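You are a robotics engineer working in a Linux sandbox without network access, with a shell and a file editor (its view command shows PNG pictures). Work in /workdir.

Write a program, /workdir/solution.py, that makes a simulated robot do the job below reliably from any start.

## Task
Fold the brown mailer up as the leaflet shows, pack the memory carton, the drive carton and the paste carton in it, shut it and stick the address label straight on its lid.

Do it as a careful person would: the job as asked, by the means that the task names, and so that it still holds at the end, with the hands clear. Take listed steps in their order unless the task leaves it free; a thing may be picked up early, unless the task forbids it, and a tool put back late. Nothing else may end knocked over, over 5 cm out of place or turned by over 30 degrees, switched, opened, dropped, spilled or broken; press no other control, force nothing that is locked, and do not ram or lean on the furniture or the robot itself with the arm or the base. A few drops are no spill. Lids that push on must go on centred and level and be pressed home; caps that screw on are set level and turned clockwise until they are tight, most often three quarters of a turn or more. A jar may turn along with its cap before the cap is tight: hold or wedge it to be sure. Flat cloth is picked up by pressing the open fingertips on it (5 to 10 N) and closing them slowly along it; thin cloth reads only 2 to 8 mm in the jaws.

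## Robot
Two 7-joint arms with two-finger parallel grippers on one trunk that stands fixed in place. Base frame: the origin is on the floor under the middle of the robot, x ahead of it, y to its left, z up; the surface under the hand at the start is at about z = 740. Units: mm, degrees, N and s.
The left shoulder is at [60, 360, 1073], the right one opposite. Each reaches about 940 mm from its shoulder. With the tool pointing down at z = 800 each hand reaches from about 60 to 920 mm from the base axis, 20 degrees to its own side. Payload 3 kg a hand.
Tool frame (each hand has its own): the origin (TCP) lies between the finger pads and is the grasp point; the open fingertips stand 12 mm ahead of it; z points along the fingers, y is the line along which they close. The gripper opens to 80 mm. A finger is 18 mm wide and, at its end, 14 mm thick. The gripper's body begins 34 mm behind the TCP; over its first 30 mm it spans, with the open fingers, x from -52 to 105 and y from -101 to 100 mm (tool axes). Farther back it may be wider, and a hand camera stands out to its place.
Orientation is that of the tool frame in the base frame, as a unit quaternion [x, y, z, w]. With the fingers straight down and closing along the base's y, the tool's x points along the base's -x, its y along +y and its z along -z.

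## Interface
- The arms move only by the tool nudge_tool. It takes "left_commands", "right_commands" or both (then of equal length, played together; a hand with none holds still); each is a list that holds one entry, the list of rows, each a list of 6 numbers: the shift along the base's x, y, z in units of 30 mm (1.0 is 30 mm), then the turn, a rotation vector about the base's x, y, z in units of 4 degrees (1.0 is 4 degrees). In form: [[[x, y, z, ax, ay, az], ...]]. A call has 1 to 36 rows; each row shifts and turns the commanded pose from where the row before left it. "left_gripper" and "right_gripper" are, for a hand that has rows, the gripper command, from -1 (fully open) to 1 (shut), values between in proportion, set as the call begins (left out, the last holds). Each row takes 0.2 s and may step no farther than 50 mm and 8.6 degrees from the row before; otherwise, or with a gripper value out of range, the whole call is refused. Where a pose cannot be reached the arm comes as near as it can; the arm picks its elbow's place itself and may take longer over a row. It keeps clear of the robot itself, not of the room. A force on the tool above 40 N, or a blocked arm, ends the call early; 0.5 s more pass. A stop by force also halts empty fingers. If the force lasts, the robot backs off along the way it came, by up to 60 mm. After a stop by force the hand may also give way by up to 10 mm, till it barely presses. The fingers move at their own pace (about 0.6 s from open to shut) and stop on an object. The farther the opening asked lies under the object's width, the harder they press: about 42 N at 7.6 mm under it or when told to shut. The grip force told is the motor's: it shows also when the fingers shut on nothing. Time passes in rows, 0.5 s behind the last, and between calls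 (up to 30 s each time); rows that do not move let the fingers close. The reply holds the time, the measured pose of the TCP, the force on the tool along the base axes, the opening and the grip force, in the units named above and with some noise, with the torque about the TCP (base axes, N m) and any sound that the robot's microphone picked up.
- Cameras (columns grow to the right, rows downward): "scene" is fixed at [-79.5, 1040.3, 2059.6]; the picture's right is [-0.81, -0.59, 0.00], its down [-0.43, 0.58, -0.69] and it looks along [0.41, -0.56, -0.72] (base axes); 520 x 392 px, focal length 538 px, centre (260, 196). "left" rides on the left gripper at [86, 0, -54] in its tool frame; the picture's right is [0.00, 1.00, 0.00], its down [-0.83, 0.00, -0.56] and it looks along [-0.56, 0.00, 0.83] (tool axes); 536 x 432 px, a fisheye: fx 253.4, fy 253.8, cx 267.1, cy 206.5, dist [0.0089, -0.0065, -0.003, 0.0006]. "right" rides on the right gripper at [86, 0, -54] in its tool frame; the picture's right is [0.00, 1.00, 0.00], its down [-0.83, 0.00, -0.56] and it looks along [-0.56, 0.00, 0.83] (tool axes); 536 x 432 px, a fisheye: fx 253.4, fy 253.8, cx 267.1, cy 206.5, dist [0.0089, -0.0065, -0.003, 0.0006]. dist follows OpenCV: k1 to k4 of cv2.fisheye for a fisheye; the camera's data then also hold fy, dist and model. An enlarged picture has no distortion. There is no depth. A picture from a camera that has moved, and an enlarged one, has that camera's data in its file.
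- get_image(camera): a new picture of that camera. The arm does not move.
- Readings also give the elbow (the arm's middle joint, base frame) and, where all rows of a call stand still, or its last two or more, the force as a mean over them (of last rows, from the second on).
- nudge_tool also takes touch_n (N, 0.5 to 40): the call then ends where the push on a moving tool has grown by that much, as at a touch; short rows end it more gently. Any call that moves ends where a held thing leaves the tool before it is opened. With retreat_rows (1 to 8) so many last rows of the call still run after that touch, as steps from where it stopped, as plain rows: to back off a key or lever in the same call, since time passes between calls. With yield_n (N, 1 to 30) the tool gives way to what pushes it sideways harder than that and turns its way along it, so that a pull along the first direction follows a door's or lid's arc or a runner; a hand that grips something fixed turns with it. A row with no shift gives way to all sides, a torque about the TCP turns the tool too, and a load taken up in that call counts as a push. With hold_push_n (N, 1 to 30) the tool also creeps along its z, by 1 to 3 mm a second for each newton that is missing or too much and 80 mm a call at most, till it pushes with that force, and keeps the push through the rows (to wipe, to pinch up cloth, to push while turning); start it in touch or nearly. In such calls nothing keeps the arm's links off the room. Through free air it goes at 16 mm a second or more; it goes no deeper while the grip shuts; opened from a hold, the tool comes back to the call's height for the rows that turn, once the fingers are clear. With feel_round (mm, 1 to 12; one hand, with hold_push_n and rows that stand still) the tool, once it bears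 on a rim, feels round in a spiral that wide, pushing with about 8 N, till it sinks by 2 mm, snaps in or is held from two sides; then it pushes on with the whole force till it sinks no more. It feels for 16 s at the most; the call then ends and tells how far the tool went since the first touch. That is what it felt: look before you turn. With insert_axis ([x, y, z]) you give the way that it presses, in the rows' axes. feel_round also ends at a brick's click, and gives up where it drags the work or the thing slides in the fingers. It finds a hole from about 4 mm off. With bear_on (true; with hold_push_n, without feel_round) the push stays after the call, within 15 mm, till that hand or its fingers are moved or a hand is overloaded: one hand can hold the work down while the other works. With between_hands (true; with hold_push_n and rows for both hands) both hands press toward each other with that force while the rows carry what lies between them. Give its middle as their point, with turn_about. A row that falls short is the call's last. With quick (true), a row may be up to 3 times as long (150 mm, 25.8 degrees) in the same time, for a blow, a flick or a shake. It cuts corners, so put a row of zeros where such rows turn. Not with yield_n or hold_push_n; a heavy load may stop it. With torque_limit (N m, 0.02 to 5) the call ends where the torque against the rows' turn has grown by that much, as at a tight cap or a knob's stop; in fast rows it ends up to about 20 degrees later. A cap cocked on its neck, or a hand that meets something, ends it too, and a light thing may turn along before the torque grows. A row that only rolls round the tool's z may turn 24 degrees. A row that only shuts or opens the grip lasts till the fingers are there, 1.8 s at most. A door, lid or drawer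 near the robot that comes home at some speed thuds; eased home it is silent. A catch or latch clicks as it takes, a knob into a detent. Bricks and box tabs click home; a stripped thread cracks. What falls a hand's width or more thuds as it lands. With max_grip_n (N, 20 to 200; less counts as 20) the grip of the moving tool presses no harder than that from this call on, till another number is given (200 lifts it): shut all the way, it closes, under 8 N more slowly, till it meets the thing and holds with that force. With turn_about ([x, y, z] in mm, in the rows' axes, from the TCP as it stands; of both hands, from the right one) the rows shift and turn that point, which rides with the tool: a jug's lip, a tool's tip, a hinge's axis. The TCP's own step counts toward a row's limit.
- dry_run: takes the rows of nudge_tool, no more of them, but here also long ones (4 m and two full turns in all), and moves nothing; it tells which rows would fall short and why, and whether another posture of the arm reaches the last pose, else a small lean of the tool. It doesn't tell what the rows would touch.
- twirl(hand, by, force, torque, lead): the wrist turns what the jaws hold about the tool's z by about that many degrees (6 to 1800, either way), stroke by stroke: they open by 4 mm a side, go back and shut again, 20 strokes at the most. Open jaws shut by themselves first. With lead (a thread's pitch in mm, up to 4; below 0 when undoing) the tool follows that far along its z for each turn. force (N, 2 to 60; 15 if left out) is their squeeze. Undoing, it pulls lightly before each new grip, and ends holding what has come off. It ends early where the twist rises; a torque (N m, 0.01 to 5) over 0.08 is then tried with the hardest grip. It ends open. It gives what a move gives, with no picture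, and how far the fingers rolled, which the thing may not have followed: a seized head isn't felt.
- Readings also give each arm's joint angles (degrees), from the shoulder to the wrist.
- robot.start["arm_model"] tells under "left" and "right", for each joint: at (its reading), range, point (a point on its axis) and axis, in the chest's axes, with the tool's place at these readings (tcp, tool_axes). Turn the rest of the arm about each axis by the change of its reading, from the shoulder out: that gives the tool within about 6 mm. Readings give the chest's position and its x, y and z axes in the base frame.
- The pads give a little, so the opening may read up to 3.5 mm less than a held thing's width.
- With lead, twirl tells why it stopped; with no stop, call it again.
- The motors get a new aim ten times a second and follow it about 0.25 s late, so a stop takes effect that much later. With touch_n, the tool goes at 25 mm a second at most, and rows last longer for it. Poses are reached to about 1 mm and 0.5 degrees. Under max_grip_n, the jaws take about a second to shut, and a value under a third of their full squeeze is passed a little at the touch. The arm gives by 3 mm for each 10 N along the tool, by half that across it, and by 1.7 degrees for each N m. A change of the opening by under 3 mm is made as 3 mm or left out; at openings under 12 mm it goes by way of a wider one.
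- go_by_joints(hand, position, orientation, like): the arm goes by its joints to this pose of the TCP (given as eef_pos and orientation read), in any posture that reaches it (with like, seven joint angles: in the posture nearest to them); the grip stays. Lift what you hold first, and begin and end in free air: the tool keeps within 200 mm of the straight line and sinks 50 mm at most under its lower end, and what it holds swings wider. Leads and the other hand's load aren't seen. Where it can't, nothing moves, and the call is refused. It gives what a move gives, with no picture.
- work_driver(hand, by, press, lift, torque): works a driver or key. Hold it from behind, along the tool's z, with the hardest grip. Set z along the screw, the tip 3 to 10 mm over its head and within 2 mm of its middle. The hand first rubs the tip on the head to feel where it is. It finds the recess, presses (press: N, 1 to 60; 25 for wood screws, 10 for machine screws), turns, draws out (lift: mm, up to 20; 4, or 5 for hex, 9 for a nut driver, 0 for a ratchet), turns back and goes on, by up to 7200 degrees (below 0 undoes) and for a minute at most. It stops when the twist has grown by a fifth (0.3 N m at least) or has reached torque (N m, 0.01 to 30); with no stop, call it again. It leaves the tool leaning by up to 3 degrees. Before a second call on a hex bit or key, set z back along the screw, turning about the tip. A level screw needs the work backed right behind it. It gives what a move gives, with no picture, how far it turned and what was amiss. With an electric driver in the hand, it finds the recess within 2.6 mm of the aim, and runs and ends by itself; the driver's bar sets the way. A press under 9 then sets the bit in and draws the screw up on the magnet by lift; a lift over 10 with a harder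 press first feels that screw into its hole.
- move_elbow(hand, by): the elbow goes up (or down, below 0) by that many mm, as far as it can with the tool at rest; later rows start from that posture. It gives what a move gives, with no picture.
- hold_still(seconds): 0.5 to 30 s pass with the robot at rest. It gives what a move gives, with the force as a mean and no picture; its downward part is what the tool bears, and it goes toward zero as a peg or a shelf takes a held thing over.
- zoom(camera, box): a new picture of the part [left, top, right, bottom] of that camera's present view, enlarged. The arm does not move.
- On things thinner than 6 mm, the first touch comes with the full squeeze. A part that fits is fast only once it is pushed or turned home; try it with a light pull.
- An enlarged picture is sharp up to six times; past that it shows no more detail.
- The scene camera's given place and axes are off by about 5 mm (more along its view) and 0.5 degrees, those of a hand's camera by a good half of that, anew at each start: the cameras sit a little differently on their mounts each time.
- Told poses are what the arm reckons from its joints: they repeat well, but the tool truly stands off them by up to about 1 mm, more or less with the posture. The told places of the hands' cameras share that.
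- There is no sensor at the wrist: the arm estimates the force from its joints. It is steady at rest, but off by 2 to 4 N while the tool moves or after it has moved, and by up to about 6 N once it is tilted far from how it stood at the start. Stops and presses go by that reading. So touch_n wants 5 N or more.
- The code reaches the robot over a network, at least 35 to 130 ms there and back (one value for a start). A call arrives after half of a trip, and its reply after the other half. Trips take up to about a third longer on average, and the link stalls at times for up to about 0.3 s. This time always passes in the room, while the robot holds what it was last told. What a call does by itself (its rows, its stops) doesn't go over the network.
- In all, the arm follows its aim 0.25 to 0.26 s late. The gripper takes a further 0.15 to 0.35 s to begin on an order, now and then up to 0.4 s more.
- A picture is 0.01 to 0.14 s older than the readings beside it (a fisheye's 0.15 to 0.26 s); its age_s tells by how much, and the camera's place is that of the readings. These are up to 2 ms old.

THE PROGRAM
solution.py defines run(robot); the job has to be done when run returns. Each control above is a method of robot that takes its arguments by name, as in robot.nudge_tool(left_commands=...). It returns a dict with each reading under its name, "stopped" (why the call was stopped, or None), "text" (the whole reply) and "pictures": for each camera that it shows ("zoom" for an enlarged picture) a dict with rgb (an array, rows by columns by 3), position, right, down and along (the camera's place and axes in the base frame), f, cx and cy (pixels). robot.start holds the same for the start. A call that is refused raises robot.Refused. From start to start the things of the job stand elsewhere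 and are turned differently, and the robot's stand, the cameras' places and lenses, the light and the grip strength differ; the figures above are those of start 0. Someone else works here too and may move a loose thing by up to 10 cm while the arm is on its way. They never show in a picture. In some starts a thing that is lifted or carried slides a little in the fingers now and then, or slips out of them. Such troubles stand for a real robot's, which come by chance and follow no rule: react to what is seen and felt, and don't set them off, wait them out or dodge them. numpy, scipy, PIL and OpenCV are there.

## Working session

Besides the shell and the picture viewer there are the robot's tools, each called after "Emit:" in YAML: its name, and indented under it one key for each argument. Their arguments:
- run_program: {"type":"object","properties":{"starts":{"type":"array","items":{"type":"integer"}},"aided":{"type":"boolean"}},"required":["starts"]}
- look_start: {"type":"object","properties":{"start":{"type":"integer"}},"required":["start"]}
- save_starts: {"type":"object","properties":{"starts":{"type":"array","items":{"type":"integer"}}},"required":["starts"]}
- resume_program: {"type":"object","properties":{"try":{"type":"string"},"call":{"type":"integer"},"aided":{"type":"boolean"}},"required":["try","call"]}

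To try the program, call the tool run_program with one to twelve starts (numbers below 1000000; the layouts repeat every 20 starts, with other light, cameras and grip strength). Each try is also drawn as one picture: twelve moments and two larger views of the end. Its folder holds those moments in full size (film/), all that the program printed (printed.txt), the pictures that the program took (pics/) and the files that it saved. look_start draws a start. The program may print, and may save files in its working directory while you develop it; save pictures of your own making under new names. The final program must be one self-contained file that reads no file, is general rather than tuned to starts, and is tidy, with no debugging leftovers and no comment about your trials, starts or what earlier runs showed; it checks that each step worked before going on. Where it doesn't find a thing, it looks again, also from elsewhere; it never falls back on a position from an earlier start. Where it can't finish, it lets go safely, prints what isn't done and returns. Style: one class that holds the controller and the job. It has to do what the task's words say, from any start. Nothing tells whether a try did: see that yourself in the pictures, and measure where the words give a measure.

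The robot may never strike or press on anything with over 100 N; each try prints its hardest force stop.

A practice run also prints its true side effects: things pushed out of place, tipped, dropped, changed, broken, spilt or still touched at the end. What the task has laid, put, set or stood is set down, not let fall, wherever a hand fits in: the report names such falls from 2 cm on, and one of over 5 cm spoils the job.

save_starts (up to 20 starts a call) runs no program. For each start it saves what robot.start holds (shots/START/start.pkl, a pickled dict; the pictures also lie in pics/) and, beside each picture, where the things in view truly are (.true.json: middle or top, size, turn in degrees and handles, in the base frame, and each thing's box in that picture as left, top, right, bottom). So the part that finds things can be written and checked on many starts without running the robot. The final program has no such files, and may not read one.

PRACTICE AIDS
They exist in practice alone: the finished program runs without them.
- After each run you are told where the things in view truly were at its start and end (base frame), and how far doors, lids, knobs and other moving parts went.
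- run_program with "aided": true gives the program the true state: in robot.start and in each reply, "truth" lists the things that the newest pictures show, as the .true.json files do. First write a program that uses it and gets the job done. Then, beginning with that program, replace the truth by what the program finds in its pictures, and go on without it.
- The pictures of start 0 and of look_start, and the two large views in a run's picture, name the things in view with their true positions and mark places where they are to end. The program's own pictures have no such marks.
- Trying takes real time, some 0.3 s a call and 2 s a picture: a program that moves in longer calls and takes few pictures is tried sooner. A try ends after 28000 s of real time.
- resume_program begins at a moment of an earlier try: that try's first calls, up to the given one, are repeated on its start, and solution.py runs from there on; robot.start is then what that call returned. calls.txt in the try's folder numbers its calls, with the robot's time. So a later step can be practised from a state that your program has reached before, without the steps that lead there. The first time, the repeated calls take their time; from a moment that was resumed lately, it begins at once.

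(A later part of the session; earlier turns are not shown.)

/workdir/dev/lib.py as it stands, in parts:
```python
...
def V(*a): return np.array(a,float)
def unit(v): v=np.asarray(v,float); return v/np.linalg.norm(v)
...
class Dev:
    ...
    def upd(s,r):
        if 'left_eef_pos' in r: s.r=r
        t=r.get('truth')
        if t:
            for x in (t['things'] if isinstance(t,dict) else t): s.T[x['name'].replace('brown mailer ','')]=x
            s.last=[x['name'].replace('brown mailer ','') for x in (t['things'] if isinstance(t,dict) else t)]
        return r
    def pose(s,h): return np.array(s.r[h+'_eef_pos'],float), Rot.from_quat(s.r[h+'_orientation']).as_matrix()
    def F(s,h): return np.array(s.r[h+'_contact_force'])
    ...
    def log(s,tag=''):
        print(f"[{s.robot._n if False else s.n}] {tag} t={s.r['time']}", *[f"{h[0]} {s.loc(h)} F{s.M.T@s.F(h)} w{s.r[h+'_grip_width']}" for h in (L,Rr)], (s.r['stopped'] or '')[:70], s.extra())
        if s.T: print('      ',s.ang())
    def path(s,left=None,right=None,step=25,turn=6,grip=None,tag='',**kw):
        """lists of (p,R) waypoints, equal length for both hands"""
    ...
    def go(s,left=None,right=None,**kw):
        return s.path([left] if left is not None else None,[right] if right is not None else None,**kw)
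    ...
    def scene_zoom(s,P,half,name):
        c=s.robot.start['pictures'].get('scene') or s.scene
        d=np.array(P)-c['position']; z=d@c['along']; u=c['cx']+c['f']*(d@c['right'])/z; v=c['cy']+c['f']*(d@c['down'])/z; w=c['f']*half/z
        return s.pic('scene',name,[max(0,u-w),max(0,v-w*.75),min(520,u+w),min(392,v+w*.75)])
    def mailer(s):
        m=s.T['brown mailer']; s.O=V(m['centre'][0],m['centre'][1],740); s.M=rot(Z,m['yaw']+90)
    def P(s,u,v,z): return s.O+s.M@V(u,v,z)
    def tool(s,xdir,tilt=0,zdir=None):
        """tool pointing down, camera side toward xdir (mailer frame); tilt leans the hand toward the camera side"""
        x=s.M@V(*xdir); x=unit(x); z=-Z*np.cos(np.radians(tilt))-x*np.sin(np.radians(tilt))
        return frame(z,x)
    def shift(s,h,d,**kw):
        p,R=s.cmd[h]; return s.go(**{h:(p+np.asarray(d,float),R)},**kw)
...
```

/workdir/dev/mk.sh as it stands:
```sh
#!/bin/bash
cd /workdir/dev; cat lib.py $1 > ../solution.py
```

```bash
cd /workdir; head -12 $(ls -d runs/* | tail -1)/printed.txt | cut -c1-170
```

```text
[4] hold t=9.9 l [-142.3   79.7   12.1] F[-1.  1.  4.] w0.0 r [ 40.3 -90.3  17.1] F[-8.6 -0.9 21. ] w0.0  
       BW=0 FW=0 LFE=-0 LOW=-0 RBE=0 RFE=0 RIW=-0 RLW=0 ROW=0 RWT=-0 | M [458.0, 1.0, 741.0] -67.0 t0
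[5] edge t=10.9 l [-141.    79.3   12.1] F[3.9 0.2 3.7] w0.0 r [ 40.4 -90.4  17.4] F[-0.8  1.2  1.8] w0.0 stopped in row 2 (left hand): the force on the tool changed by a
       BW=0 FW=0 LFE=-0 LOW=0 RBE=0 RFE=0 RIW=-0 RLW=0 ROW=0 RWT=-0 | M [458.0, 1.0, 741.0] -67.0 t0
[6] press t=11.9 l [-140.6   79.5   12.1] F[-1.4 -1.   3.5] w0.0 r [ 40.4 -90.4  17.4] F[-0.3  1.2  1.1] w0.0  
       BW=0 FW=0 LFE=-0 LOW=0 RBE=0 RFE=0 RIW=-0 RLW=0 ROW=0 RWT=-0 | M [458.0, 1.0, 741.0] -67.0 t0
[7] a20 t=15.6 l [-135.7   80.    36.6] F[ 0.8  0.  -0.2] w0.0 r [ 40.3 -90.3  17.4] F[-1.   1.5  1. ] w0.0  
       BW=0 FW=0 LFE=0 LOW=0 RBE=0 RFE=0 RIW=-0 RLW=0 ROW=0 RWT=-0 | M [458.0, 1.0, 741.0] -67.0 t0
[8] a45 t=18.1 l [-115.9   79.7   54. ] F[ 0.3  0.2 -0.5] w0.0 r [ 40.3 -90.3  17.4] F[-1.1  1.2  1.6] w0.0  
       BW=0 FW=0 LFE=0 LOW=0 RBE=0 RFE=0 RIW=-0 RLW=0 ROW=0 RWT=-0 | M [458.0, 1.0, 741.0] -67.0 t0
```

```bash
cd /workdir/dev; cat >> lib.py <<'E'
    def bear(s,h,n=15):
        s.upd(s.robot.nudge_tool(**{h+'_commands':[[[0]*6]*5]},hold_push_n=n,bear_on=True)); s.n+=1; s.cmd[h]=s.pose(h); s.log('bear')
    def feel(s,h,d,force,step=1.5,far=20):
        d=unit(d); f0=s.F(h)
        for i in range(int(far/step)):
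            s.shift(h,d*step)
            if -(s.F(h)-f0)@d>force: return True
        return False
E
cat > e3.py <<'E'
def run(robot):
    d=Dev(robot); d.mailer()
    RL=d.tool((-1,0,0)); RR=d.tool((1,-.01,0),15)
    d.go(left=(d.P(-142,80,100),RL),right=(d.P(40,-170,150),d.tool((0,-1,0))),step=45,turn=8)
    d.go(left=(d.P(-138,80,100),RL),right=(d.P(40,-90,100),RR),grip={L:0,Rr:0},step=45,turn=8)
    d.go(left=(d.P(-138,80,17),RL),right=(d.P(40,-90,19),RR))
    d.bear(Rr,18)
    d.shift(L,(0,0,-8),step=1.5,touch_n=5,tag='table')
    d.shift(L,(0,0,.8)); z=d.M.T@(d.cmd[L][0]-d.O); z=z[2]
    d.feel(L,d.M@X,6); d.log('edge')
    r0=-56.5-(d.M.T@(d.cmd[L][0]-d.O))[0]-9
    def pt(a,r=r0,press=0,drop=0):
        t=np.radians(a); return (d.P(-56.5-(r*np.cos(t)+9-press),80,z+r*np.sin(t)-drop),RL)
    d.path(left=[pt(a) for a in (5,10,15,20)],step=3,tag='a20')
    d.path(left=[pt(a,press=(a-20)*.1,drop=(a-20)*.4) for a in (25,30,35,40,45)],step=4,tag='a45')
    if d.T['front wall']['now']<20: return
    def push(a,r=55):
        t=np.radians(a); p=V(-56.5-r*np.cos(t)-1.5*np.sin(t)-9,80,1.5+r*np.sin(t)-1.5*np.cos(t)+12)
        if a<90: p=V(-56.5-69.5*np.cos(t)-10.5,80,69.5*np.sin(t)-4)
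        return (d.P(*p),RL)
    d.path(left=[push(a) for a in (50,55,60)],step=6,tag='a60')
    d.path(left=[push(a) for a in (50,40,30)],step=8,tag='back30')
    for top in (90,120,150):
        d.path(left=[push(a) for a in range(45,top+1,15)],step=20,tag=f'a{top}')
        d.path(left=[push(a) for a in range(top-15,29,-15)],step=20,tag=f'back')
    d.upd(d.robot.hold_still(seconds=8)); d.log('8s')
    d.scene_zoom(d.P(-50,50,30),150,'a0')
E
./mk.sh e3.py
```

```text
(no output)
```

Emit:
run_program:
  starts: [5]
  aided: true

```text
start 5: the program ran to its end; ended at 22 s after 15 calls; force stops 0; side effects: parcel is still touched; parcel right side is still touched; picture: runs/009_start5/film.png
truly, at the start (base frame, mm): brown mailer middle [457.0, 1.0, 741.0], turned -67.0 degrees; memory carton middle [296.0, -202.0, 748.0], turned -76.0 degrees; brown mailer inside top [461.0, 3.0, 743.0], turned -67.0 degrees; drive carton middle [434.0, -274.0, 748.0], turned 169.0 degrees; paste carton middle [679.0, -125.0, 748.0], turned -44.0 degrees; address label middle [501.0, 359.0, 815.0], turned -75.0 degrees; leaflet middle [859.0, 75.0, 873.0], turned -96.0 degrees; brown mailer tuck flap middle [701.0, 105.0, 741.0], turned to -0.0 degrees (shut 90.0, open 0.0); brown mailer left lid wing middle [578.0, 174.0, 741.0], turned to 0.0 degrees (shut 90.0, open 0.0); brown mailer lid middle [622.0, 71.0, 741.0], turned to -0.0 degrees (shut 90.0, open 0.0); brown mailer right inner wall middle [538.0, -189.0, 741.0], turned to 0.0 degrees (shut 90.0, open 0.0); brown mailer left back ear middle [492.0, 146.0, 741.0], turned to 0.0 degrees (shut 90.0, open 0.0); brown mailer back wall middle [540.0, 36.0, 741.0], turned to -0.0 degrees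 (shut 90.0, open 0.0); brown mailer right wall top middle [524.0, -155.0, 741.0], turned to 0.0 degrees (shut 90.0, open 0.0); brown mailer right lid wing middle [666.0, -32.0, 741.0], turned to 0.0 degrees (shut 90.0, open 0.0); label feeder middle [541.0, 370.0, 777.0], turned -75.0 degrees
truly, at the end (base frame, mm): brown mailer middle [459.0, 3.0, 741.0], turned -68.0 degrees; memory carton middle [296.0, -202.0, 748.0], turned -76.0 degrees; brown mailer inside top [463.0, 5.0, 743.0], turned -68.0 degrees; drive carton middle [434.0, -274.0, 748.0], turned 169.0 degrees; paste carton middle [679.0, -125.0, 748.0], turned -44.0 degrees; address label middle [501.0, 359.0, 815.0], turned -75.0 degrees; brown mailer right outer wall middle [508.0, -120.0, 742.0], turned to 0.0 degrees (shut 90.0, open 0.0); brown mailer right back ear middle [586.0, -75.0, 742.0], turned to 0.1 degrees (shut 90.0, open 0.0); brown mailer left front ear middle [332.0, 82.0, 742.0], turned to -0.0 degrees (shut 90.0, open 0.0); brown mailer right wall top middle [522.0, -155.0, 742.0], turned to -0.0 degrees (shut 90.0, open 0.0); brown mailer front wall middle [375.0, -30.0, 742.0], turned to 1.3 degrees (shut 90.0, open 0.0); brown mailer back wall middle [543.0, 37.0, 741.0], turned to 0.0 degrees (shut 90.0, open 0.0); brown mailer right inner wall middle [536.0, -189.0, 742.0], turned to -0.0 degrees (shut 90.0, open 0.0); brown mailer right front ear middle [421.0, -141.0, 742.0], turned to 0.0 degrees (shut 90.0, open 0.0); brown mailer left outer wall middle [410.0, 126.0, 742.0], turned to -0.0 degrees (shut 90.0, open 0.0); brown mailer right lid wing middle [667.0, -35.0, 742.0], turned to 0.0 degrees (shut 90.0, open 0.0)
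truly, parts that move: brown mailer tuck flap turns from 90 (shut) to 0 (open) degrees: -0 at the start, -0 to -0 on the way, -0 at the end; brown mailer left lid wing turns from 90 (shut) to 0 (open) degrees: 0 at the start, 0 to 0 on the way, 0 at the end; brown mailer lid turns from 90 (shut) to 0 (open) degrees: -0 at the start, -0 to -0 on the way, -0 at the end; brown mailer right inner wall turns from 90 (shut) to 0 (open) degrees: 0 at the start, 0 to 0 on the way, -0 at the end; brown mailer left back ear turns from 90 (shut) to 0 (open) degrees: 0 at the start, 0 to 0 on the way, 0 at the end; brown mailer back wall turns from 90 (shut) to 0 (open) degrees: -0 at the start, -0 to -0 on the way, 0 at the end; brown mailer right wall top turns from 90 (shut) to 0 (open) degrees: 0 at the start, 0 to 0 on the way, -0 at the end; brown mailer right lid wing turns from 90 (shut) to 0 (open) degrees: 0 at the start, 0 to 0 on the way, 0 at the end
[4] bear t=9.7 l [-138.6   79.6   17. ] F[ 1.2 -0.6  0.4] w0.0 r [ 38.7 -90.8  17.1] F[-3.4 -1.5 19.1] w0.0  
       BW=0 FW=-0 LFE=-0 LOW=-0 RBE=0 RFE=0 RIW=-0 RLW=0 ROW=0 RWT=-0 | M [457.0, 1.0, 741.0] -67.0 t0
[5] table t=11.5 l [-138.7   79.4   12. ] F[ 1.  -0.4  0.8] w0.0 r [ 38.8 -90.8  17.1] F[-3.4 -1.5 19. ] w0.0 stopped in row 6 (left hand): the force on the tool changed by as much 
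       BW=0 FW=-0 LFE=-0 LOW=-0 RBE=0 RFE=0 RIW=-0 RLW=0 ROW=0 RWT=-0 | M [457.0, 1.0, 741.0] -67.0 t0
[13] edge t=17.6 l [-129.5   80.2   13. ] F[-5.6  3.1  0.8] w0.0 r [ 39.2 -90.6  17.1] F[-1.8 -1.1 18.5] w0.0  
       BW=0 FW=-0 LFE=-0 LOW=-0 RBE=0 RFE=0 RIW=-0 RLW=0 ROW=0 RWT=-0 | M [459.0, 3.0, 742.0] -68.0 t0
[14] a20 t=19.7 l [-123.6   79.3   34.3] F[0.1 0.3 0.7] w0.0 r [ 39.7 -91.   17.1] F[-1. -1. 17.] w0.0  
       BW=0 FW=1 LFE=-0 LOW=-0 RBE=0 RFE=0 RIW=-0 RLW=0 ROW=0 RWT=-0 | M [459.0, 3.0, 741.0] -68.0 t0
[15] a45 t=22.3 l [-106.5   78.9   47.2] F[ 0.2 -0.4  0.6] w0.0 r [ 39.7 -91.   17.1] F[-1.7 -0.8 18.4] w0.0  
       BW=0 FW=1 LFE=-0 LOW=-0 RBE=0 RFE=0 RIW=-0 RLW=0 ROW=0 RWT=-0 | M [459.0, 3.0, 741.0] -68.0 t0
```

```bash
cd /workdir; head -12 $(ls -d runs/* | tail -1)/printed.txt | cut -c1-170
```

```text
[4] bear t=9.7 l [-138.6   79.6   17. ] F[ 1.2 -0.6  0.4] w0.0 r [ 38.7 -90.8  17.1] F[-3.4 -1.5 19.1] w0.0  
       BW=0 FW=-0 LFE=-0 LOW=-0 RBE=0 RFE=0 RIW=-0 RLW=0 ROW=0 RWT=-0 | M [457.0, 1.0, 741.0] -67.0 t0
[5] table t=11.5 l [-138.7   79.4   12. ] F[ 1.  -0.4  0.8] w0.0 r [ 38.8 -90.8  17.1] F[-3.4 -1.5 19. ] w0.0 stopped in row 6 (left hand): the force on the tool changed 
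       BW=0 FW=-0 LFE=-0 LOW=-0 RBE=0 RFE=0 RIW=-0 RLW=0 ROW=0 RWT=-0 | M [457.0, 1.0, 741.0] -67.0 t0
[13] edge t=17.6 l [-129.5   80.2   13. ] F[-5.6  3.1  0.8] w0.0 r [ 39.2 -90.6  17.1] F[-1.8 -1.1 18.5] w0.0  
       BW=0 FW=-0 LFE=-0 LOW=-0 RBE=0 RFE=0 RIW=-0 RLW=0 ROW=0 RWT=-0 | M [459.0, 3.0, 742.0] -68.0 t0
[14] a20 t=19.7 l [-123.6   79.3   34.3] F[0.1 0.3 0.7] w0.0 r [ 39.7 -91.   17.1] F[-1. -1. 17.] w0.0  
       BW=0 FW=1 LFE=-0 LOW=-0 RBE=0 RFE=0 RIW=-0 RLW=0 ROW=0 RWT=-0 | M [459.0, 3.0, 741.0] -68.0 t0
[15] a45 t=22.3 l [-106.5   78.9   47.2] F[ 0.2 -0.4  0.6] w0.0 r [ 39.7 -91.   17.1] F[-1.7 -0.8 18.4] w0.0  
       BW=0 FW=1 LFE=-0 LOW=-0 RBE=0 RFE=0 RIW=-0 RLW=0 ROW=0 RWT=-0 | M [459.0, 3.0, 741.0] -68.0 t0
```

```bash
cd /workdir/dev; cat > e3.py <<'E'
def run(robot):
    d=Dev(robot); d.mailer(); v=-35
    RL=d.tool((-1,0,0),10); RR=d.tool((-1,0,0),-35)
    RL=d.tool((-1,0,0),0)
    d.go(left=(d.P(-142,200,100),RL),right=(d.P(50,-170,150),RR),step=45,turn=8)
    d.go(left=(d.P(-138,v,100),RL),right=(d.P(50,v,100),RR),grip={L:0,Rr:0},step=45,turn=8)
    d.go(left=(d.P(-134,v,17),RL),right=(d.P(50,v,21),RR))
    d.shift(L,(0,0,-8),step=1.5,touch_n=5,tag='table')
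    d.shift(L,(0,0,.6)); z=d.M.T@(d.cmd[L][0]-d.O); z=z[2]
    d.shift(Rr,(0,0,-10),step=4,tag='hold')
    d.feel(L,d.M@X,8); d.log('edge')
    r0=-56.5-(d.M.T@(d.cmd[L][0]-d.O))[0]-9
    def pt(a,r=r0,press=0,drop=0):
        t=np.radians(a); return (d.P(-56.5-(r*np.cos(t)+9-press),v,z+r*np.sin(t)-drop),RL)
    d.path(left=[pt(a) for a in (3,6)],step=2,tag='a6')
    d.path(left=[pt(a) for a in (10,15,20)],step=3,tag='a20')
    d.path(left=[pt(a,press=(a-20)*.1,drop=(a-20)*.4) for a in (25,30,35,40,45)],step=4,tag='a45')
    if d.T['front wall']['now']<20: return
    def push(a,r=55):
        t=np.radians(a); p=V(-56.5-r*np.cos(t)-1.5*np.sin(t)-9,v,1.5+r*np.sin(t)-1.5*np.cos(t)+12)
        if a<90: p=V(-56.5-69.5*np.cos(t)-10.5,v,69.5*np.sin(t)-4)
        return (d.P(*p),RL)
    d.path(left=[push(a) for a in (50,55,60)],step=6,tag='a60')
    d.path(left=[push(a) for a in (50,40,30)],step=8,tag='back30')
    for top in (90,120,150):
        d.path(left=[push(a) for a in range(45,top+1,15)],step=20,tag=f'a{top}')
        d.path(left=[push(a) for a in range(top-15,29,-15)],step=20,tag=f'back')
    d.upd(d.robot.hold_still(seconds=8)); d.log('8s')
    d.scene_zoom(d.P(-50,0,30),150,'a0')
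E
./mk.sh e3.py
```

```text
(no output)
```

Emit:
run_program:
  starts: [5]
  aided: true

```text
start 5: the program ran to its end; ended at 40 s after 24 calls; force stops 0; side effects: parcel is still touched; picture: runs/010_start5/film.png
truly, at the start (base frame, mm): brown mailer middle [457.0, 1.0, 741.0], turned -67.0 degrees; memory carton middle [296.0, -202.0, 748.0], turned -76.0 degrees; brown mailer inside top [461.0, 3.0, 743.0], turned -67.0 degrees; drive carton middle [434.0, -274.0, 748.0], turned 169.0 degrees; paste carton middle [679.0, -125.0, 748.0], turned -44.0 degrees; address label middle [501.0, 359.0, 815.0], turned -75.0 degrees; leaflet middle [859.0, 75.0, 873.0], turned -96.0 degrees; brown mailer tuck flap middle [701.0, 105.0, 741.0], turned to -0.0 degrees (shut 90.0, open 0.0); brown mailer left lid wing middle [578.0, 174.0, 741.0], turned to 0.0 degrees (shut 90.0, open 0.0); brown mailer lid middle [622.0, 71.0, 741.0], turned to -0.0 degrees (shut 90.0, open 0.0); brown mailer right inner wall middle [538.0, -189.0, 741.0], turned to 0.0 degrees (shut 90.0, open 0.0); brown mailer left back ear middle [492.0, 146.0, 741.0], turned to 0.0 degrees (shut 90.0, open 0.0); brown mailer back wall middle [540.0, 36.0, 741.0], turned to -0.0 degrees (shut 90.0, open 0.0); brown mailer right wall top middle [524.0, -155.0, 741.0], turned to 0.0 degrees (shut 90.0, open 0.0); brown mailer right lid wing middle [666.0, -32.0, 741.0], turned to 0.0 degrees (shut 90.0, open 0.0); label feeder middle [541.0, 370.0, 777.0], turned -75.0 degrees
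truly, at the end (base frame, mm): brown mailer middle [465.0, 4.0, 741.0], turned -67.0 degrees; memory carton middle [296.0, -202.0, 748.0], turned -76.0 degrees; brown mailer inside top [469.0, 6.0, 743.0], turned -67.0 degrees; drive carton middle [434.0, -274.0, 748.0], turned 169.0 degrees; paste carton middle [679.0, -125.0, 748.0], turned -44.0 degrees; address label middle [501.0, 359.0, 815.0], turned -75.0 degrees; brown mailer back wall middle [549.0, 40.0, 741.0], turned to 0.0 degrees (shut 90.0, open 0.0); brown mailer front wall middle [383.0, -31.0, 747.0], turned to 9.4 degrees (shut 90.0, open 0.0); brown mailer right back ear middle [594.0, -71.0, 742.0], turned to 0.2 degrees (shut 90.0, open 0.0); brown mailer right front ear middle [431.0, -141.0, 747.0], turned to -0.0 degrees (shut 90.0, open 0.0); brown mailer right outer wall middle [517.0, -117.0, 742.0], turned to 0.4 degrees (shut 90.0, open 0.0); brown mailer lid middle [630.0, 75.0, 742.0], turned to 0.0 degrees (shut 90.0, open 0.0); brown mailer right wall top middle [532.0, -152.0, 742.0], turned to -0.0 degrees (shut 90.0, open 0.0); brown mailer right lid wing middle [674.0, -28.0, 742.0], turned to 0.2 degrees (shut 90.0, open 0.0); brown mailer left back ear middle [500.0, 150.0, 742.0], turned to 0.0 degrees (shut 90.0, open 0.0); brown mailer left front ear middle [336.0, 80.0, 747.0], turned to -0.0 degrees (shut 90.0, open 0.0)
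truly, parts that move: brown mailer tuck flap turns from 90 (shut) to 0 (open) degrees: -0 at the start, -0 to -0 on the way, -0 at the end; brown mailer left lid wing turns from 90 (shut) to 0 (open) degrees: 0 at the start, 0 to 0 on the way, 0 at the end; brown mailer lid turns from 90 (shut) to 0 (open) degrees: -0 at the start, -0 to 0.1 on the way, 0 at the end; brown mailer right inner wall turns from 90 (shut) to 0 (open) degrees: 0 at the start, 0 to 0 on the way, 0 at the end; brown mailer left back ear turns from 90 (shut) to 0 (open) degrees: 0 at the start, 0 to 0 on the way, 0 at the end; brown mailer back wall turns from 90 (shut) to 0 (open) degrees: -0 at the start, -0 to 4.5 on the way, 0 at the end; brown mailer right wall top turns from 90 (shut) to 0 (open) degrees: 0 at the start, 0 to 0 on the way, -0 at the end; brown mailer right lid wing turns from 90 (shut) to 0 (open) degrees: 0 at the start, 0 to 0.2 on the way, 0.2 at the end
-0 L=0 RBE=0 RFE=0 RLW=0 ROW=0 RWT=-0 | M [466.0, 4.0, 741.0] -67.0 t0
[18] back t=26.5 l [-127.1  -34.6   30.1] F[0.5 0.5 1.1] w0.0 r [ 54.1 -35.6  18. ] F[ 3.5  3.1 14.5] w0.0  
       BW=0 FW=9 LBE=0 LFE=-0 L=0 RBE=0 RFE=0 RLW=0 ROW=0 RWT=-0 | M [465.0, 4.0, 741.0] -67.0 t0
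  !! left err 45.7 left hand out of reach, approached as far as the arm can: row 4 (row 4: the arm would meet the other arm; short by 19.0 mm and 0.0 degrees)
[19] a120 t=27.9 l [-85.  -35.1  63.1] F[0.3 1.  0.3] w0.0 r [ 54.  -35.6  18. ] F[ 3.1  2.8 14.5] w0.0  left hand out of reach, approached as far as the arm can: row 4 (row 4: the arm would meet the other arm; short by 19.0 mm and 0.0 degrees)
       BW=0 FW=9 LBE=0 LFE=-0 L=0 RBE=0 RFE=0 RLW=0 ROW=0 RWT=-0 | M [465.0, 4.0, 741.0] -67.0 t0
  !! left err 52.9 left hand out of reach, approached as far as the arm can: row 1 (row 1: the arm would meet the other arm; short by 16.0 mm and 0.0 degrees)
[20] back t=28.6 l [-85.1 -35.   62.9] F[0.2 1.  0.3] w0.0 r [ 54.  -35.6  18. ] F[ 2.8  2.7 14.7] w0.0  left hand out of reach, approached as far as the arm can: row 1 (row 1: the arm would meet the other arm; short by 16.0 mm and 0.0 degrees)
       BW=0 FW=9 LBE=0 LFE=-0 L=0 RBE=0 RFE=0 RLW=0 ROW=0 RWT=-0 | M [465.0, 4.0, 741.0] -67.0 t0
  !! left err 69.9 left hand out of reach, approached as far as the arm can: row 5 (row 5: the arm would meet the other arm; short by 19.0 mm and 0.0 degrees)
[21] a150 t=30.2 l [-85.3 -34.9  63.3] F[ 1.2 -0.3  0.2] w0.0 r [ 53.9 -35.6  18. ] F[ 2.8  2.7 14.9] w0.0  left hand out of reach, approached as far as the arm can: row 5 (row 5: the arm would meet the other arm; short by 19.0 mm and 0.0 degrees)
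       BW=0 FW=9 LBE=0 LFE=-0 L=0 RBE=0 RFE=-0 RLW=0 ROW=0 RWT=-0 | M [465.0, 4.0, 741.0] -67.0 t0
  !! left err 53.0 left hand out of reach, approached as far as the arm can: row 1 (row 1: the arm would meet the other arm; short by 20.0 mm and 0.0 degrees)
[22] back t=30.9 l [-85.3 -34.9  63.2] F[ 1.1 -0.3  0.2] w0.0 r [ 53.9 -35.6  18. ] F[ 2.7  2.8 14.8] w0.0  left hand out of reach, approached as far as the arm can: row 1 (row 1: the arm would meet the other arm; short by 20.0 mm and 0.0 degrees)
       BW=0 FW=9 LBE=0 LFE=-0 L=0 RBE=0 RFE=-0 RLW=0 ROW=0 RWT=-0 | M [465.0, 4.0, 741.0] -67.0 t0
[22] 8s t=39.5 l [-85.4 -34.9  63.2] F[ 1.  -0.2  0.2] w0.0 r [ 53.6 -35.7  18. ] F[ 2.1  2.5 15. ] w0.0  
       BW=0 FW=9 LBE=0 LFE=-0 L=0 RBE=0 RFE=-0 RLW=0 ROW=0 RWT=-0 | M [465.0, 4.0, 741.0] -67.0 t0
```

```bash
cd /workdir; head -14 $(ls -d runs/* | tail -1)/printed.txt | cut -c1-170
```

```text
[4] table t=8.0 l [-134.8  -35.1   11.9] F[ 1.5 -0.6  0.8] w0.0 r [ 49.6 -35.4  20.9] F[-1.   2.8 -0.9] w0.0 stopped in row 6 (left hand): the force on the tool changed b
       BW=-0 FW=0 LBE=0 LFE=-0 L=-0 RBE=0 RFE=-0 RLW=0 ROW=-0 RWT=0 | M [457.0, 1.0, 741.0] -67.0 t0
[6] hold t=9.9 l [-135.1  -35.1   12. ] F[ 1.1 -0.8  0.2] w0.0 r [ 49.9 -35.5  17.7] F[-8.3  0.5 17.9] w0.0  
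       BW=0 FW=-0 LBE=0 LFE=-0 L=0 RBE=0 RFE=0 RLW=0 ROW=0 RWT=-0 | M [457.0, 1.0, 741.0] -67.0 t0
[11] edge t=13.8 l [-130.   -35.    12.6] F[-6.9 -0.7  0.9] w0.0 r [ 52.4 -35.4  17.9] F[-2.3  2.3 15.9] w0.0  
       BW=0 FW=0 LBE=0 LFE=0 L=0 RBE=0 RFE=0 RLW=0 ROW=0 RWT=-0 | M [459.0, 2.0, 741.0] -67.0 t0
[12] a6 t=15.2 l [-129.2  -35.    18.8] F[-6.  -0.2 -0.5] w0.0 r [ 53.  -35.4  18. ] F[-0.8  2.5 14.8] w0.0  
       BW=1 FW=3 LBE=0 LFE=0 L=0 RBE=0 RFE=0 RLW=0 ROW=0 RWT=-0 | M [460.0, 3.0, 742.0] -67.0 t1
[13] a20 t=16.9 l [-127.4  -34.9   33.5] F[-8.5 -0.2 -1.3] w0.0 r [ 53.5 -35.4  18.3] F[ 0.2  2.5 15.2] w0.0  
       BW=4 FW=6 LBE=0 LFE=0 L=0 RBE=0 RFE=0 RLW=0 ROW=1 RWT=-0 | M [461.0, 3.0, 746.0] -67.0 t4
[14] a45 t=19.3 l [-112.5  -35.8   47.9] F[-13.   -0.1   3.7] w0.0 r [ 55.3 -35.5  18.1] F[ 7.3  2.9 11.6] w0.0  
       BW=0 FW=30 LBE=0 LFE=0 L=0 RBE=0 RFE=0 RLW=0 ROW=1 RWT=-0 | M [466.0, 5.0, 741.0] -67.0 t0
[15] a60 t=20.8 l [-102.1  -35.4   55.9] F[0.2 0.2 0.2] w0.0 r [ 54.4 -35.6  18. ] F[ 4.2  2.7 14.1] w0.0  
       BW=0 FW=9 LBE=0 LFE=-0 L=0 RBE=0 RFE=0 RLW=0 ROW=0 RWT=-0 | M [466.0, 4.0, 741.0] -67.0 t0
```

```bash
cd /workdir/dev; cat > e4.py <<'E'
def run(robot):
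    d=Dev(robot); d.mailer(); v=35
    RH=d.tool((0,1,0)); RW=d.tool((-1,0,0))
    d.go(left=(d.P(0,192,100),RH),right=(d.P(-135,-100,100),RW),grip={L:80,Rr:0},step=45,turn=8)
    d.go(left=(d.P(0,192,17),RH),right=(d.P(-135,v,25),RW),step=30)
    d.bear(L,28)
    z=12.1
    def pt(a,r=69,press=0,drop=0):
        t=np.radians(a); return (d.P(-56.5-(r*np.cos(t)+9-press),v,z+r*np.sin(t)-drop),RW)
    d.go(right=pt(0,press=-5),step=8)
    d.go(right=pt(0,press=2),step=3,tag='p2')
    d.go(right=pt(0,press=4),step=3,tag='p4')
    d.path(right=[pt(a,press=4) for a in (3,6)],step=2,tag='a6')
    d.path(right=[pt(a,press=4) for a in (10,15,20)],step=3,tag='a20')
    d.path(right=[pt(a,press=4) for a in (25,30,35,40,45)],step=4,tag='a45')
    d.path(right=[pt(a,press=4,drop=(a-45)*.5) for a in (50,55,60,65)],step=4,tag='a65')
    if d.T['front wall']['now']<20: return
    def push(a,r=55):
        t=np.radians(a); p=V(-56.5-r*np.cos(t)-1.5*np.sin(t)-9,v,1.5+r*np.sin(t)-1.5*np.cos(t)+12)
        if a<90: p=V(-56.5-69.5*np.cos(t)-10.5,v,max(13,69.5*np.sin(t)-4))
        return (d.P(*p),RW)
    d.path(right=[push(a) for a in (50,40,30)],step=8,tag='back30')
    for top in (90,105,120,135):
        d.path(right=[push(a) for a in range(45,top+1,15)],step=20,tag=f'a{top}')
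        d.path(right=[push(a) for a in range(top-15,44,-15)],step=20,tag=f'back')
    d.upd(d.robot.hold_still(seconds=8)); d.log('8s')
    d.scene_zoom(d.P(-50,0,30),150,'a0')
E
./mk.sh e4.py
```

```text
(no output)
```

Emit:
run_program:
  starts: [11]
  aided: true

```text
start 11: the program ran to its end; ended at 14 s after 10 calls; force stops 0; side effects: parcel front is still touched; parcel left inner is still touched; picture: runs/011_start11/film.png
truly, at the start (base frame, mm): brown mailer middle [428.0, 93.0, 741.0], turned -80.0 degrees; memory carton middle [384.0, -212.0, 748.0], turned 17.0 degrees; brown mailer inside top [431.0, 93.0, 743.0], turned -80.0 degrees; drive carton middle [577.0, -258.0, 748.0], turned 14.0 degrees; paste carton middle [723.0, -181.0, 748.0], turned 47.0 degrees; address label middle [685.0, 341.0, 815.0], turned -119.0 degrees; brown mailer left back ear middle [493.0, 227.0, 741.0], turned to 0.0 degrees (shut 90.0, open 0.0); brown mailer back wall middle [517.0, 109.0, 741.0], turned to -0.0 degrees (shut 90.0, open 0.0); brown mailer left outer wall middle [404.0, 223.0, 741.0], turned to -0.0 degrees (shut 90.0, open 0.0); brown mailer left lid wing middle [584.0, 235.0, 741.0], turned to 0.0 degrees (shut 90.0, open 0.0); brown mailer lid middle [604.0, 125.0, 741.0], turned to -0.0 degrees (shut 90.0, open 0.0); brown mailer left wall top middle [397.0, 260.0, 741.0], turned to 0.0 degrees (shut 90.0, open 0.0); brown mailer left inner wall middle [390.0, 296.0, 741.0], turned to 0.0 degrees (shut 90.0, open 0.0); brown mailer left front ear middle [318.0, 194.0, 741.0], turned to -0.0 degrees (shut 90.0, open 0.0); brown mailer front wall middle [339.0, 76.0, 741.0], turned to 0.0 degrees (shut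 90.0, open 0.0); brown mailer right back ear middle [537.0, -9.0, 741.0], turned to 0.0 degrees (shut 90.0, open 0.0)
truly, at the end (base frame, mm): brown mailer middle [432.0, 94.0, 761.0], turned -79.0 degrees; memory carton middle [384.0, -212.0, 748.0], turned 17.0 degrees; brown mailer inside top [436.0, 95.0, 762.0], turned -79.0 degrees; drive carton middle [577.0, -258.0, 748.0], turned 14.0 degrees; paste carton middle [723.0, -181.0, 748.0], turned 47.0 degrees; address label middle [685.0, 341.0, 815.0], turned -119.0 degrees; brown mailer left inner wall middle [391.0, 296.0, 741.0], turned to 4.0 degrees (shut 90.0, open 0.0); brown mailer left wall top middle [398.0, 260.0, 742.0], turned to 3.4 degrees (shut 90.0, open 0.0); brown mailer front wall middle [343.0, 77.0, 764.0], turned to 6.8 degrees (shut 90.0, open 0.0); brown mailer left outer wall middle [406.0, 223.0, 746.0], turned to -1.6 degrees (shut 90.0, open 0.0); brown mailer left front ear middle [321.0, 194.0, 752.0], turned to 0.0 degrees (shut 90.0, open 0.0); brown mailer left back ear middle [496.0, 229.0, 748.0], turned to 0.0 degrees (shut 90.0, open 0.0); brown mailer right front ear middle [368.0, -40.0, 777.0], turned to 0.0 degrees (shut 90.0, open 0.0); brown mailer left lid wing middle [586.0, 239.0, 748.0], turned to 0.0 degrees (shut 90.0, open 0.0); brown mailer back wall middle [521.0, 112.0, 760.0], turned to -0.3 degrees (shut 90.0, open 0.0); brown mailer right outer wall middle [458.0, -35.0, 774.0], turned to -0.0 degrees (shut 90.0, open 0.0)
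truly, parts that move: brown mailer left back ear turns from 90 (shut) to 0 (open) degrees: 0 at the start, 0 to 0 on the way, 0 at the end; brown mailer back wall turns from 90 (shut) to 0 (open) degrees: -0 at the start, -0.3 to -0 on the way, -0.3 at the end; brown mailer left outer wall turns from 90 (shut) to 0 (open) degrees: -0 at the start, -1.6 to -0 on the way, -1.6 at the end; brown mailer left lid wing turns from 90 (shut) to 0 (open) degrees: 0 at the start, 0 to 0 on the way, 0 at the end; brown mailer lid turns from 90 (shut) to 0 (open) degrees: -0 at the start, -0 to -0 on the way, -0 at the end; brown mailer left wall top turns from 90 (shut) to 0 (open) degrees: 0 at the start, -0.8 to 3.4 on the way, 3.4 at the end; brown mailer left inner wall turns from 90 (shut) to 0 (open) degrees: 0 at the start, 0 to 4.1 on the way, 4 at the end; brown mailer left front ear turns from 90 (shut) to 0 (open) degrees: -0 at the start, -0 to -0 on the way, 0 at the end
[3] bear t=6.1 l [  0.1 191.9  14.8] F[-5.3  5.1 29.7] w80.0 r [-135.7   34.3   25.3] F[ 1.6 -0.3  1. ] w0.0  
       BW=-0 FW=0 LBE=-0 LFE=-0 LIW=1 LLW=-0 LOW=-0 LWT=-1 RFE=-0 ROW=0 | M [428.0, 92.0, 742.0] -80.0 t0
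[5] p2 t=8.2 l [  0.2 191.9  14.8] F[-4.5  4.6 26.2] w80.0 r [-133.5   34.9   12.2] F[-3.2 -0.7  0.1] w0.0  
       BW=-0 FW=0 LBE=-0 LFE=0 LIW=1 LLW=0 LOW=-0 LWT=-1 RFE=0 ROW=0 | M [428.0, 92.0, 742.0] -80.0 t0
[6] p4 t=8.9 l [  0.6 191.9  14.9] F[-5.8  4.1 26.7] w80.0 r [-132.1   33.9   12.2] F[-5.9 -2.3  1.5] w0.0  
       BW=-0 FW=-0 LBE=0 LFE=0 LIW=1 LLW=0 LOW=-0 LWT=-1 RFE=0 ROW=-0 | M [429.0, 93.0, 742.0] -79.0 t0
[7] a6 t=10.3 l [  0.6 191.9  14.8] F[-4.3  2.4 29. ] w80.0 r [-132.2   34.4   19.7] F[-3.9  1.9 -0.7] w0.0  
       BW=-0 FW=4 LBE=0 LFE=0 LIW=1 LLW=0 LOW=-1 LWT=1 RFE=0 ROW=-0 | M [429.0, 93.0, 745.0] -79.0 t1
[8] a20 t=12.4 l [  1.1 191.7  15. ] F[-3.5  2.  28. ] w80.0 r [-130.3   35.    35.6] F[-5.7  1.9 -2.4] w0.0  
       BW=-0 FW=6 LBE=0 LFE=0 LIW=4 LLW=0 LOW=-2 LWT=3 RFE=0 ROW=-0 | M [431.0, 94.0, 760.0] -79.0 t6
  !! right err 30.8 right hand out of reach, approached as far as the arm can: row 2 (row 2: the arm would meet the other arm; short by 3.0 mm and 0.0 degrees)
[9] a45 t=13.3 l [  1.2 191.7  15. ] F[-3.6  2.  28.3] w80.0 r [-129.6   34.7   36.9] F[-6.  -0.1 -2.9] w0.0  right hand out of reach, approached as far as the arm can: row 2 (row 2: the arm would meet the other arm; short by 3.0 mm and 0.0 degrees)
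       BW=-0 FW=7 LBE=0 LFE=0 LIW=4 LLW=0 LOW=-2 LWT=3 RFE=0 ROW=-0 | M [432.0, 94.0, 761.0] -79.0 t6
  !! right err 47.8 right hand out of reach, approached as far as the arm can: row 1 (row 1: the arm would meet the other arm; short by 4.0 mm and 0.0 degrees)
[10] a65 t=14.1 l [  1.2 191.7  15. ] F[-3.5  2.  28.1] w80.0 r [-129.6   34.6   36.9] F[-5.6 -0.2 -2.9] w0.0  right hand out of reach, approached as far as the arm can: row 1 (row 1: the arm would meet the other arm; short by 4.0 mm and 0.0 degrees)
       BW=-0 FW=7 LBE=0 LFE=0 LIW=4 LLW=0 LOW=-2 LWT=3 RFE=0 ROW=-0 | M [432.0, 94.0, 761.0] -79.0 t6
```

```bash
cd /workdir; head -16 $(ls -d runs/* | tail -1)/printed.txt | cut -c1-150
```

```text
[3] bear t=6.1 l [  0.1 191.9  14.8] F[-5.3  5.1 29.7] w80.0 r [-135.7   34.3   25.3] F[ 1.6 -0.3  1. ] w0.0  
       BW=-0 FW=0 LBE=-0 LFE=-0 LIW=1 LLW=-0 LOW=-0 LWT=-1 RFE=-0 ROW=0 | M [428.0, 92.0, 742.0] -80.0 t0
[5] p2 t=8.2 l [  0.2 191.9  14.8] F[-4.5  4.6 26.2] w80.0 r [-133.5   34.9   12.2] F[-3.2 -0.7  0.1] w0.0  
       BW=-0 FW=0 LBE=-0 LFE=0 LIW=1 LLW=0 LOW=-0 LWT=-1 RFE=0 ROW=0 | M [428.0, 92.0, 742.0] -80.0 t0
[6] p4 t=8.9 l [  0.6 191.9  14.9] F[-5.8  4.1 26.7] w80.0 r [-132.1   33.9   12.2] F[-5.9 -2.3  1.5] w0.0  
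       BW=-0 FW=-0 LBE=0 LFE=0 LIW=1 LLW=0 LOW=-0 LWT=-1 RFE=0 ROW=-0 | M [429.0, 93.0, 742.0] -79.0 t0
[7] a6 t=10.3 l [  0.6 191.9  14.8] F[-4.3  2.4 29. ] w80.0 r [-132.2   34.4   19.7] F[-3.9  1.9 -0.7] w0.0  
       BW=-0 FW=4 LBE=0 LFE=0 LIW=1 LLW=0 LOW=-1 LWT=1 RFE=0 ROW=-0 | M [429.0, 93.0, 745.0] -79.0 t1
[8] a20 t=12.4 l [  1.1 191.7  15. ] F[-3.5  2.  28. ] w80.0 r [-130.3   35.    35.6] F[-5.7  1.9 -2.4] w0.0  
       BW=-0 FW=6 LBE=0 LFE=0 LIW=4 LLW=0 LOW=-2 LWT=3 RFE=0 ROW=-0 | M [431.0, 94.0, 760.0] -79.0 t6
  !! right err 30.8 right hand out of reach, approached as far as the arm can: row 2 (row 2: the arm would meet the other arm; short by 3.0 mm and 0.0
[9] a45 t=13.3 l [  1.2 191.7  15. ] F[-3.6  2.  28.3] w80.0 r [-129.6   34.7   36.9] F[-6.  -0.1 -2.9] w0.0  right hand out of reach, approached as f
       BW=-0 FW=7 LBE=0 LFE=0 LIW=4 LLW=0 LOW=-2 LWT=3 RFE=0 ROW=-0 | M [432.0, 94.0, 761.0] -79.0 t6
  !! right err 47.8 right hand out of reach, approached as far as the arm can: row 1 (row 1: the arm would meet the other arm; short by 4.0 mm and 0.0
[10] a65 t=14.1 l [  1.2 191.7  15. ] F[-3.5  2.  28.1] w80.0 r [-129.6   34.6   36.9] F[-5.6 -0.2 -2.9] w0.0  right hand out of reach, approached as 
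       BW=-0 FW=7 LBE=0 LFE=0 LIW=4 LLW=0 LOW=-2 LWT=3 RFE=0 ROW=-0 | M [432.0, 94.0, 761.0] -79.0 t6
```

```bash
cd /workdir/dev; cat > e5.py <<'E'
def run(robot):
    d=Dev(robot); d.mailer()
    RW=d.tool((0,1,0)); RH=d.tool((0,-1,0),15)
    d.go(left=(d.P(0,256,100),RW),right=(d.P(0,-50,100),RH),grip={L:0,Rr:70},step=45,turn=8)
    d.go(left=(d.P(0,256,12.3),RW),right=(d.P(0,-50,19),RH),step=20)
    d.bear(Rr,25)
    z=12.3
    def pt(a,r,drop=0):
        t=np.radians(a); return (d.P(0,98+r*np.cos(t)+9,z+r*np.sin(t)-drop),RW)
    rr=lambda a: np.interp(a,[0,10,20,40,60,180],[139.5,138.5,136,131,129,129])
    dr=lambda a: np.interp(a,[0,40,70,180],[0,0,12,15])
    arc=lambda A:[pt(a,rr(a),dr(a)) for a in A]
    d.path(left=arc([0]),step=3,tag='p')
    for A in ([2,4,6],[9,12],[16,20],[25,30],[35,40],[45,50],[55,60],[67,75]):
        d.path(left=arc(A),step=5,tag=f'a{A[-1]}')
    d.scene_zoom(d.P(0,130,60),130,'a0')
    d.path(left=arc([60,45,30]),step=20,tag='back')
    d.scene_zoom(d.P(0,130,60),130,'a1')
    for top in (90,105,120):
        d.path(left=arc(range(45,top+1,15)),step=20,tag=f'a{top}')
        d.path(left=arc(range(top-15,29,-15)),step=30,tag=f'back')
    d.upd(d.robot.hold_still(seconds=8)); d.log('8s')
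    d.scene_zoom(d.P(0,130,60),130,'a2')
E
./mk.sh e5.py; cat > show.sh <<'E'
#!/bin/bash
cat $(ls -d /workdir/runs/* | tail -1)/printed.txt | cut -c1-${1:-170}
E
chmod +x show.sh
```

```text
(no output)
```

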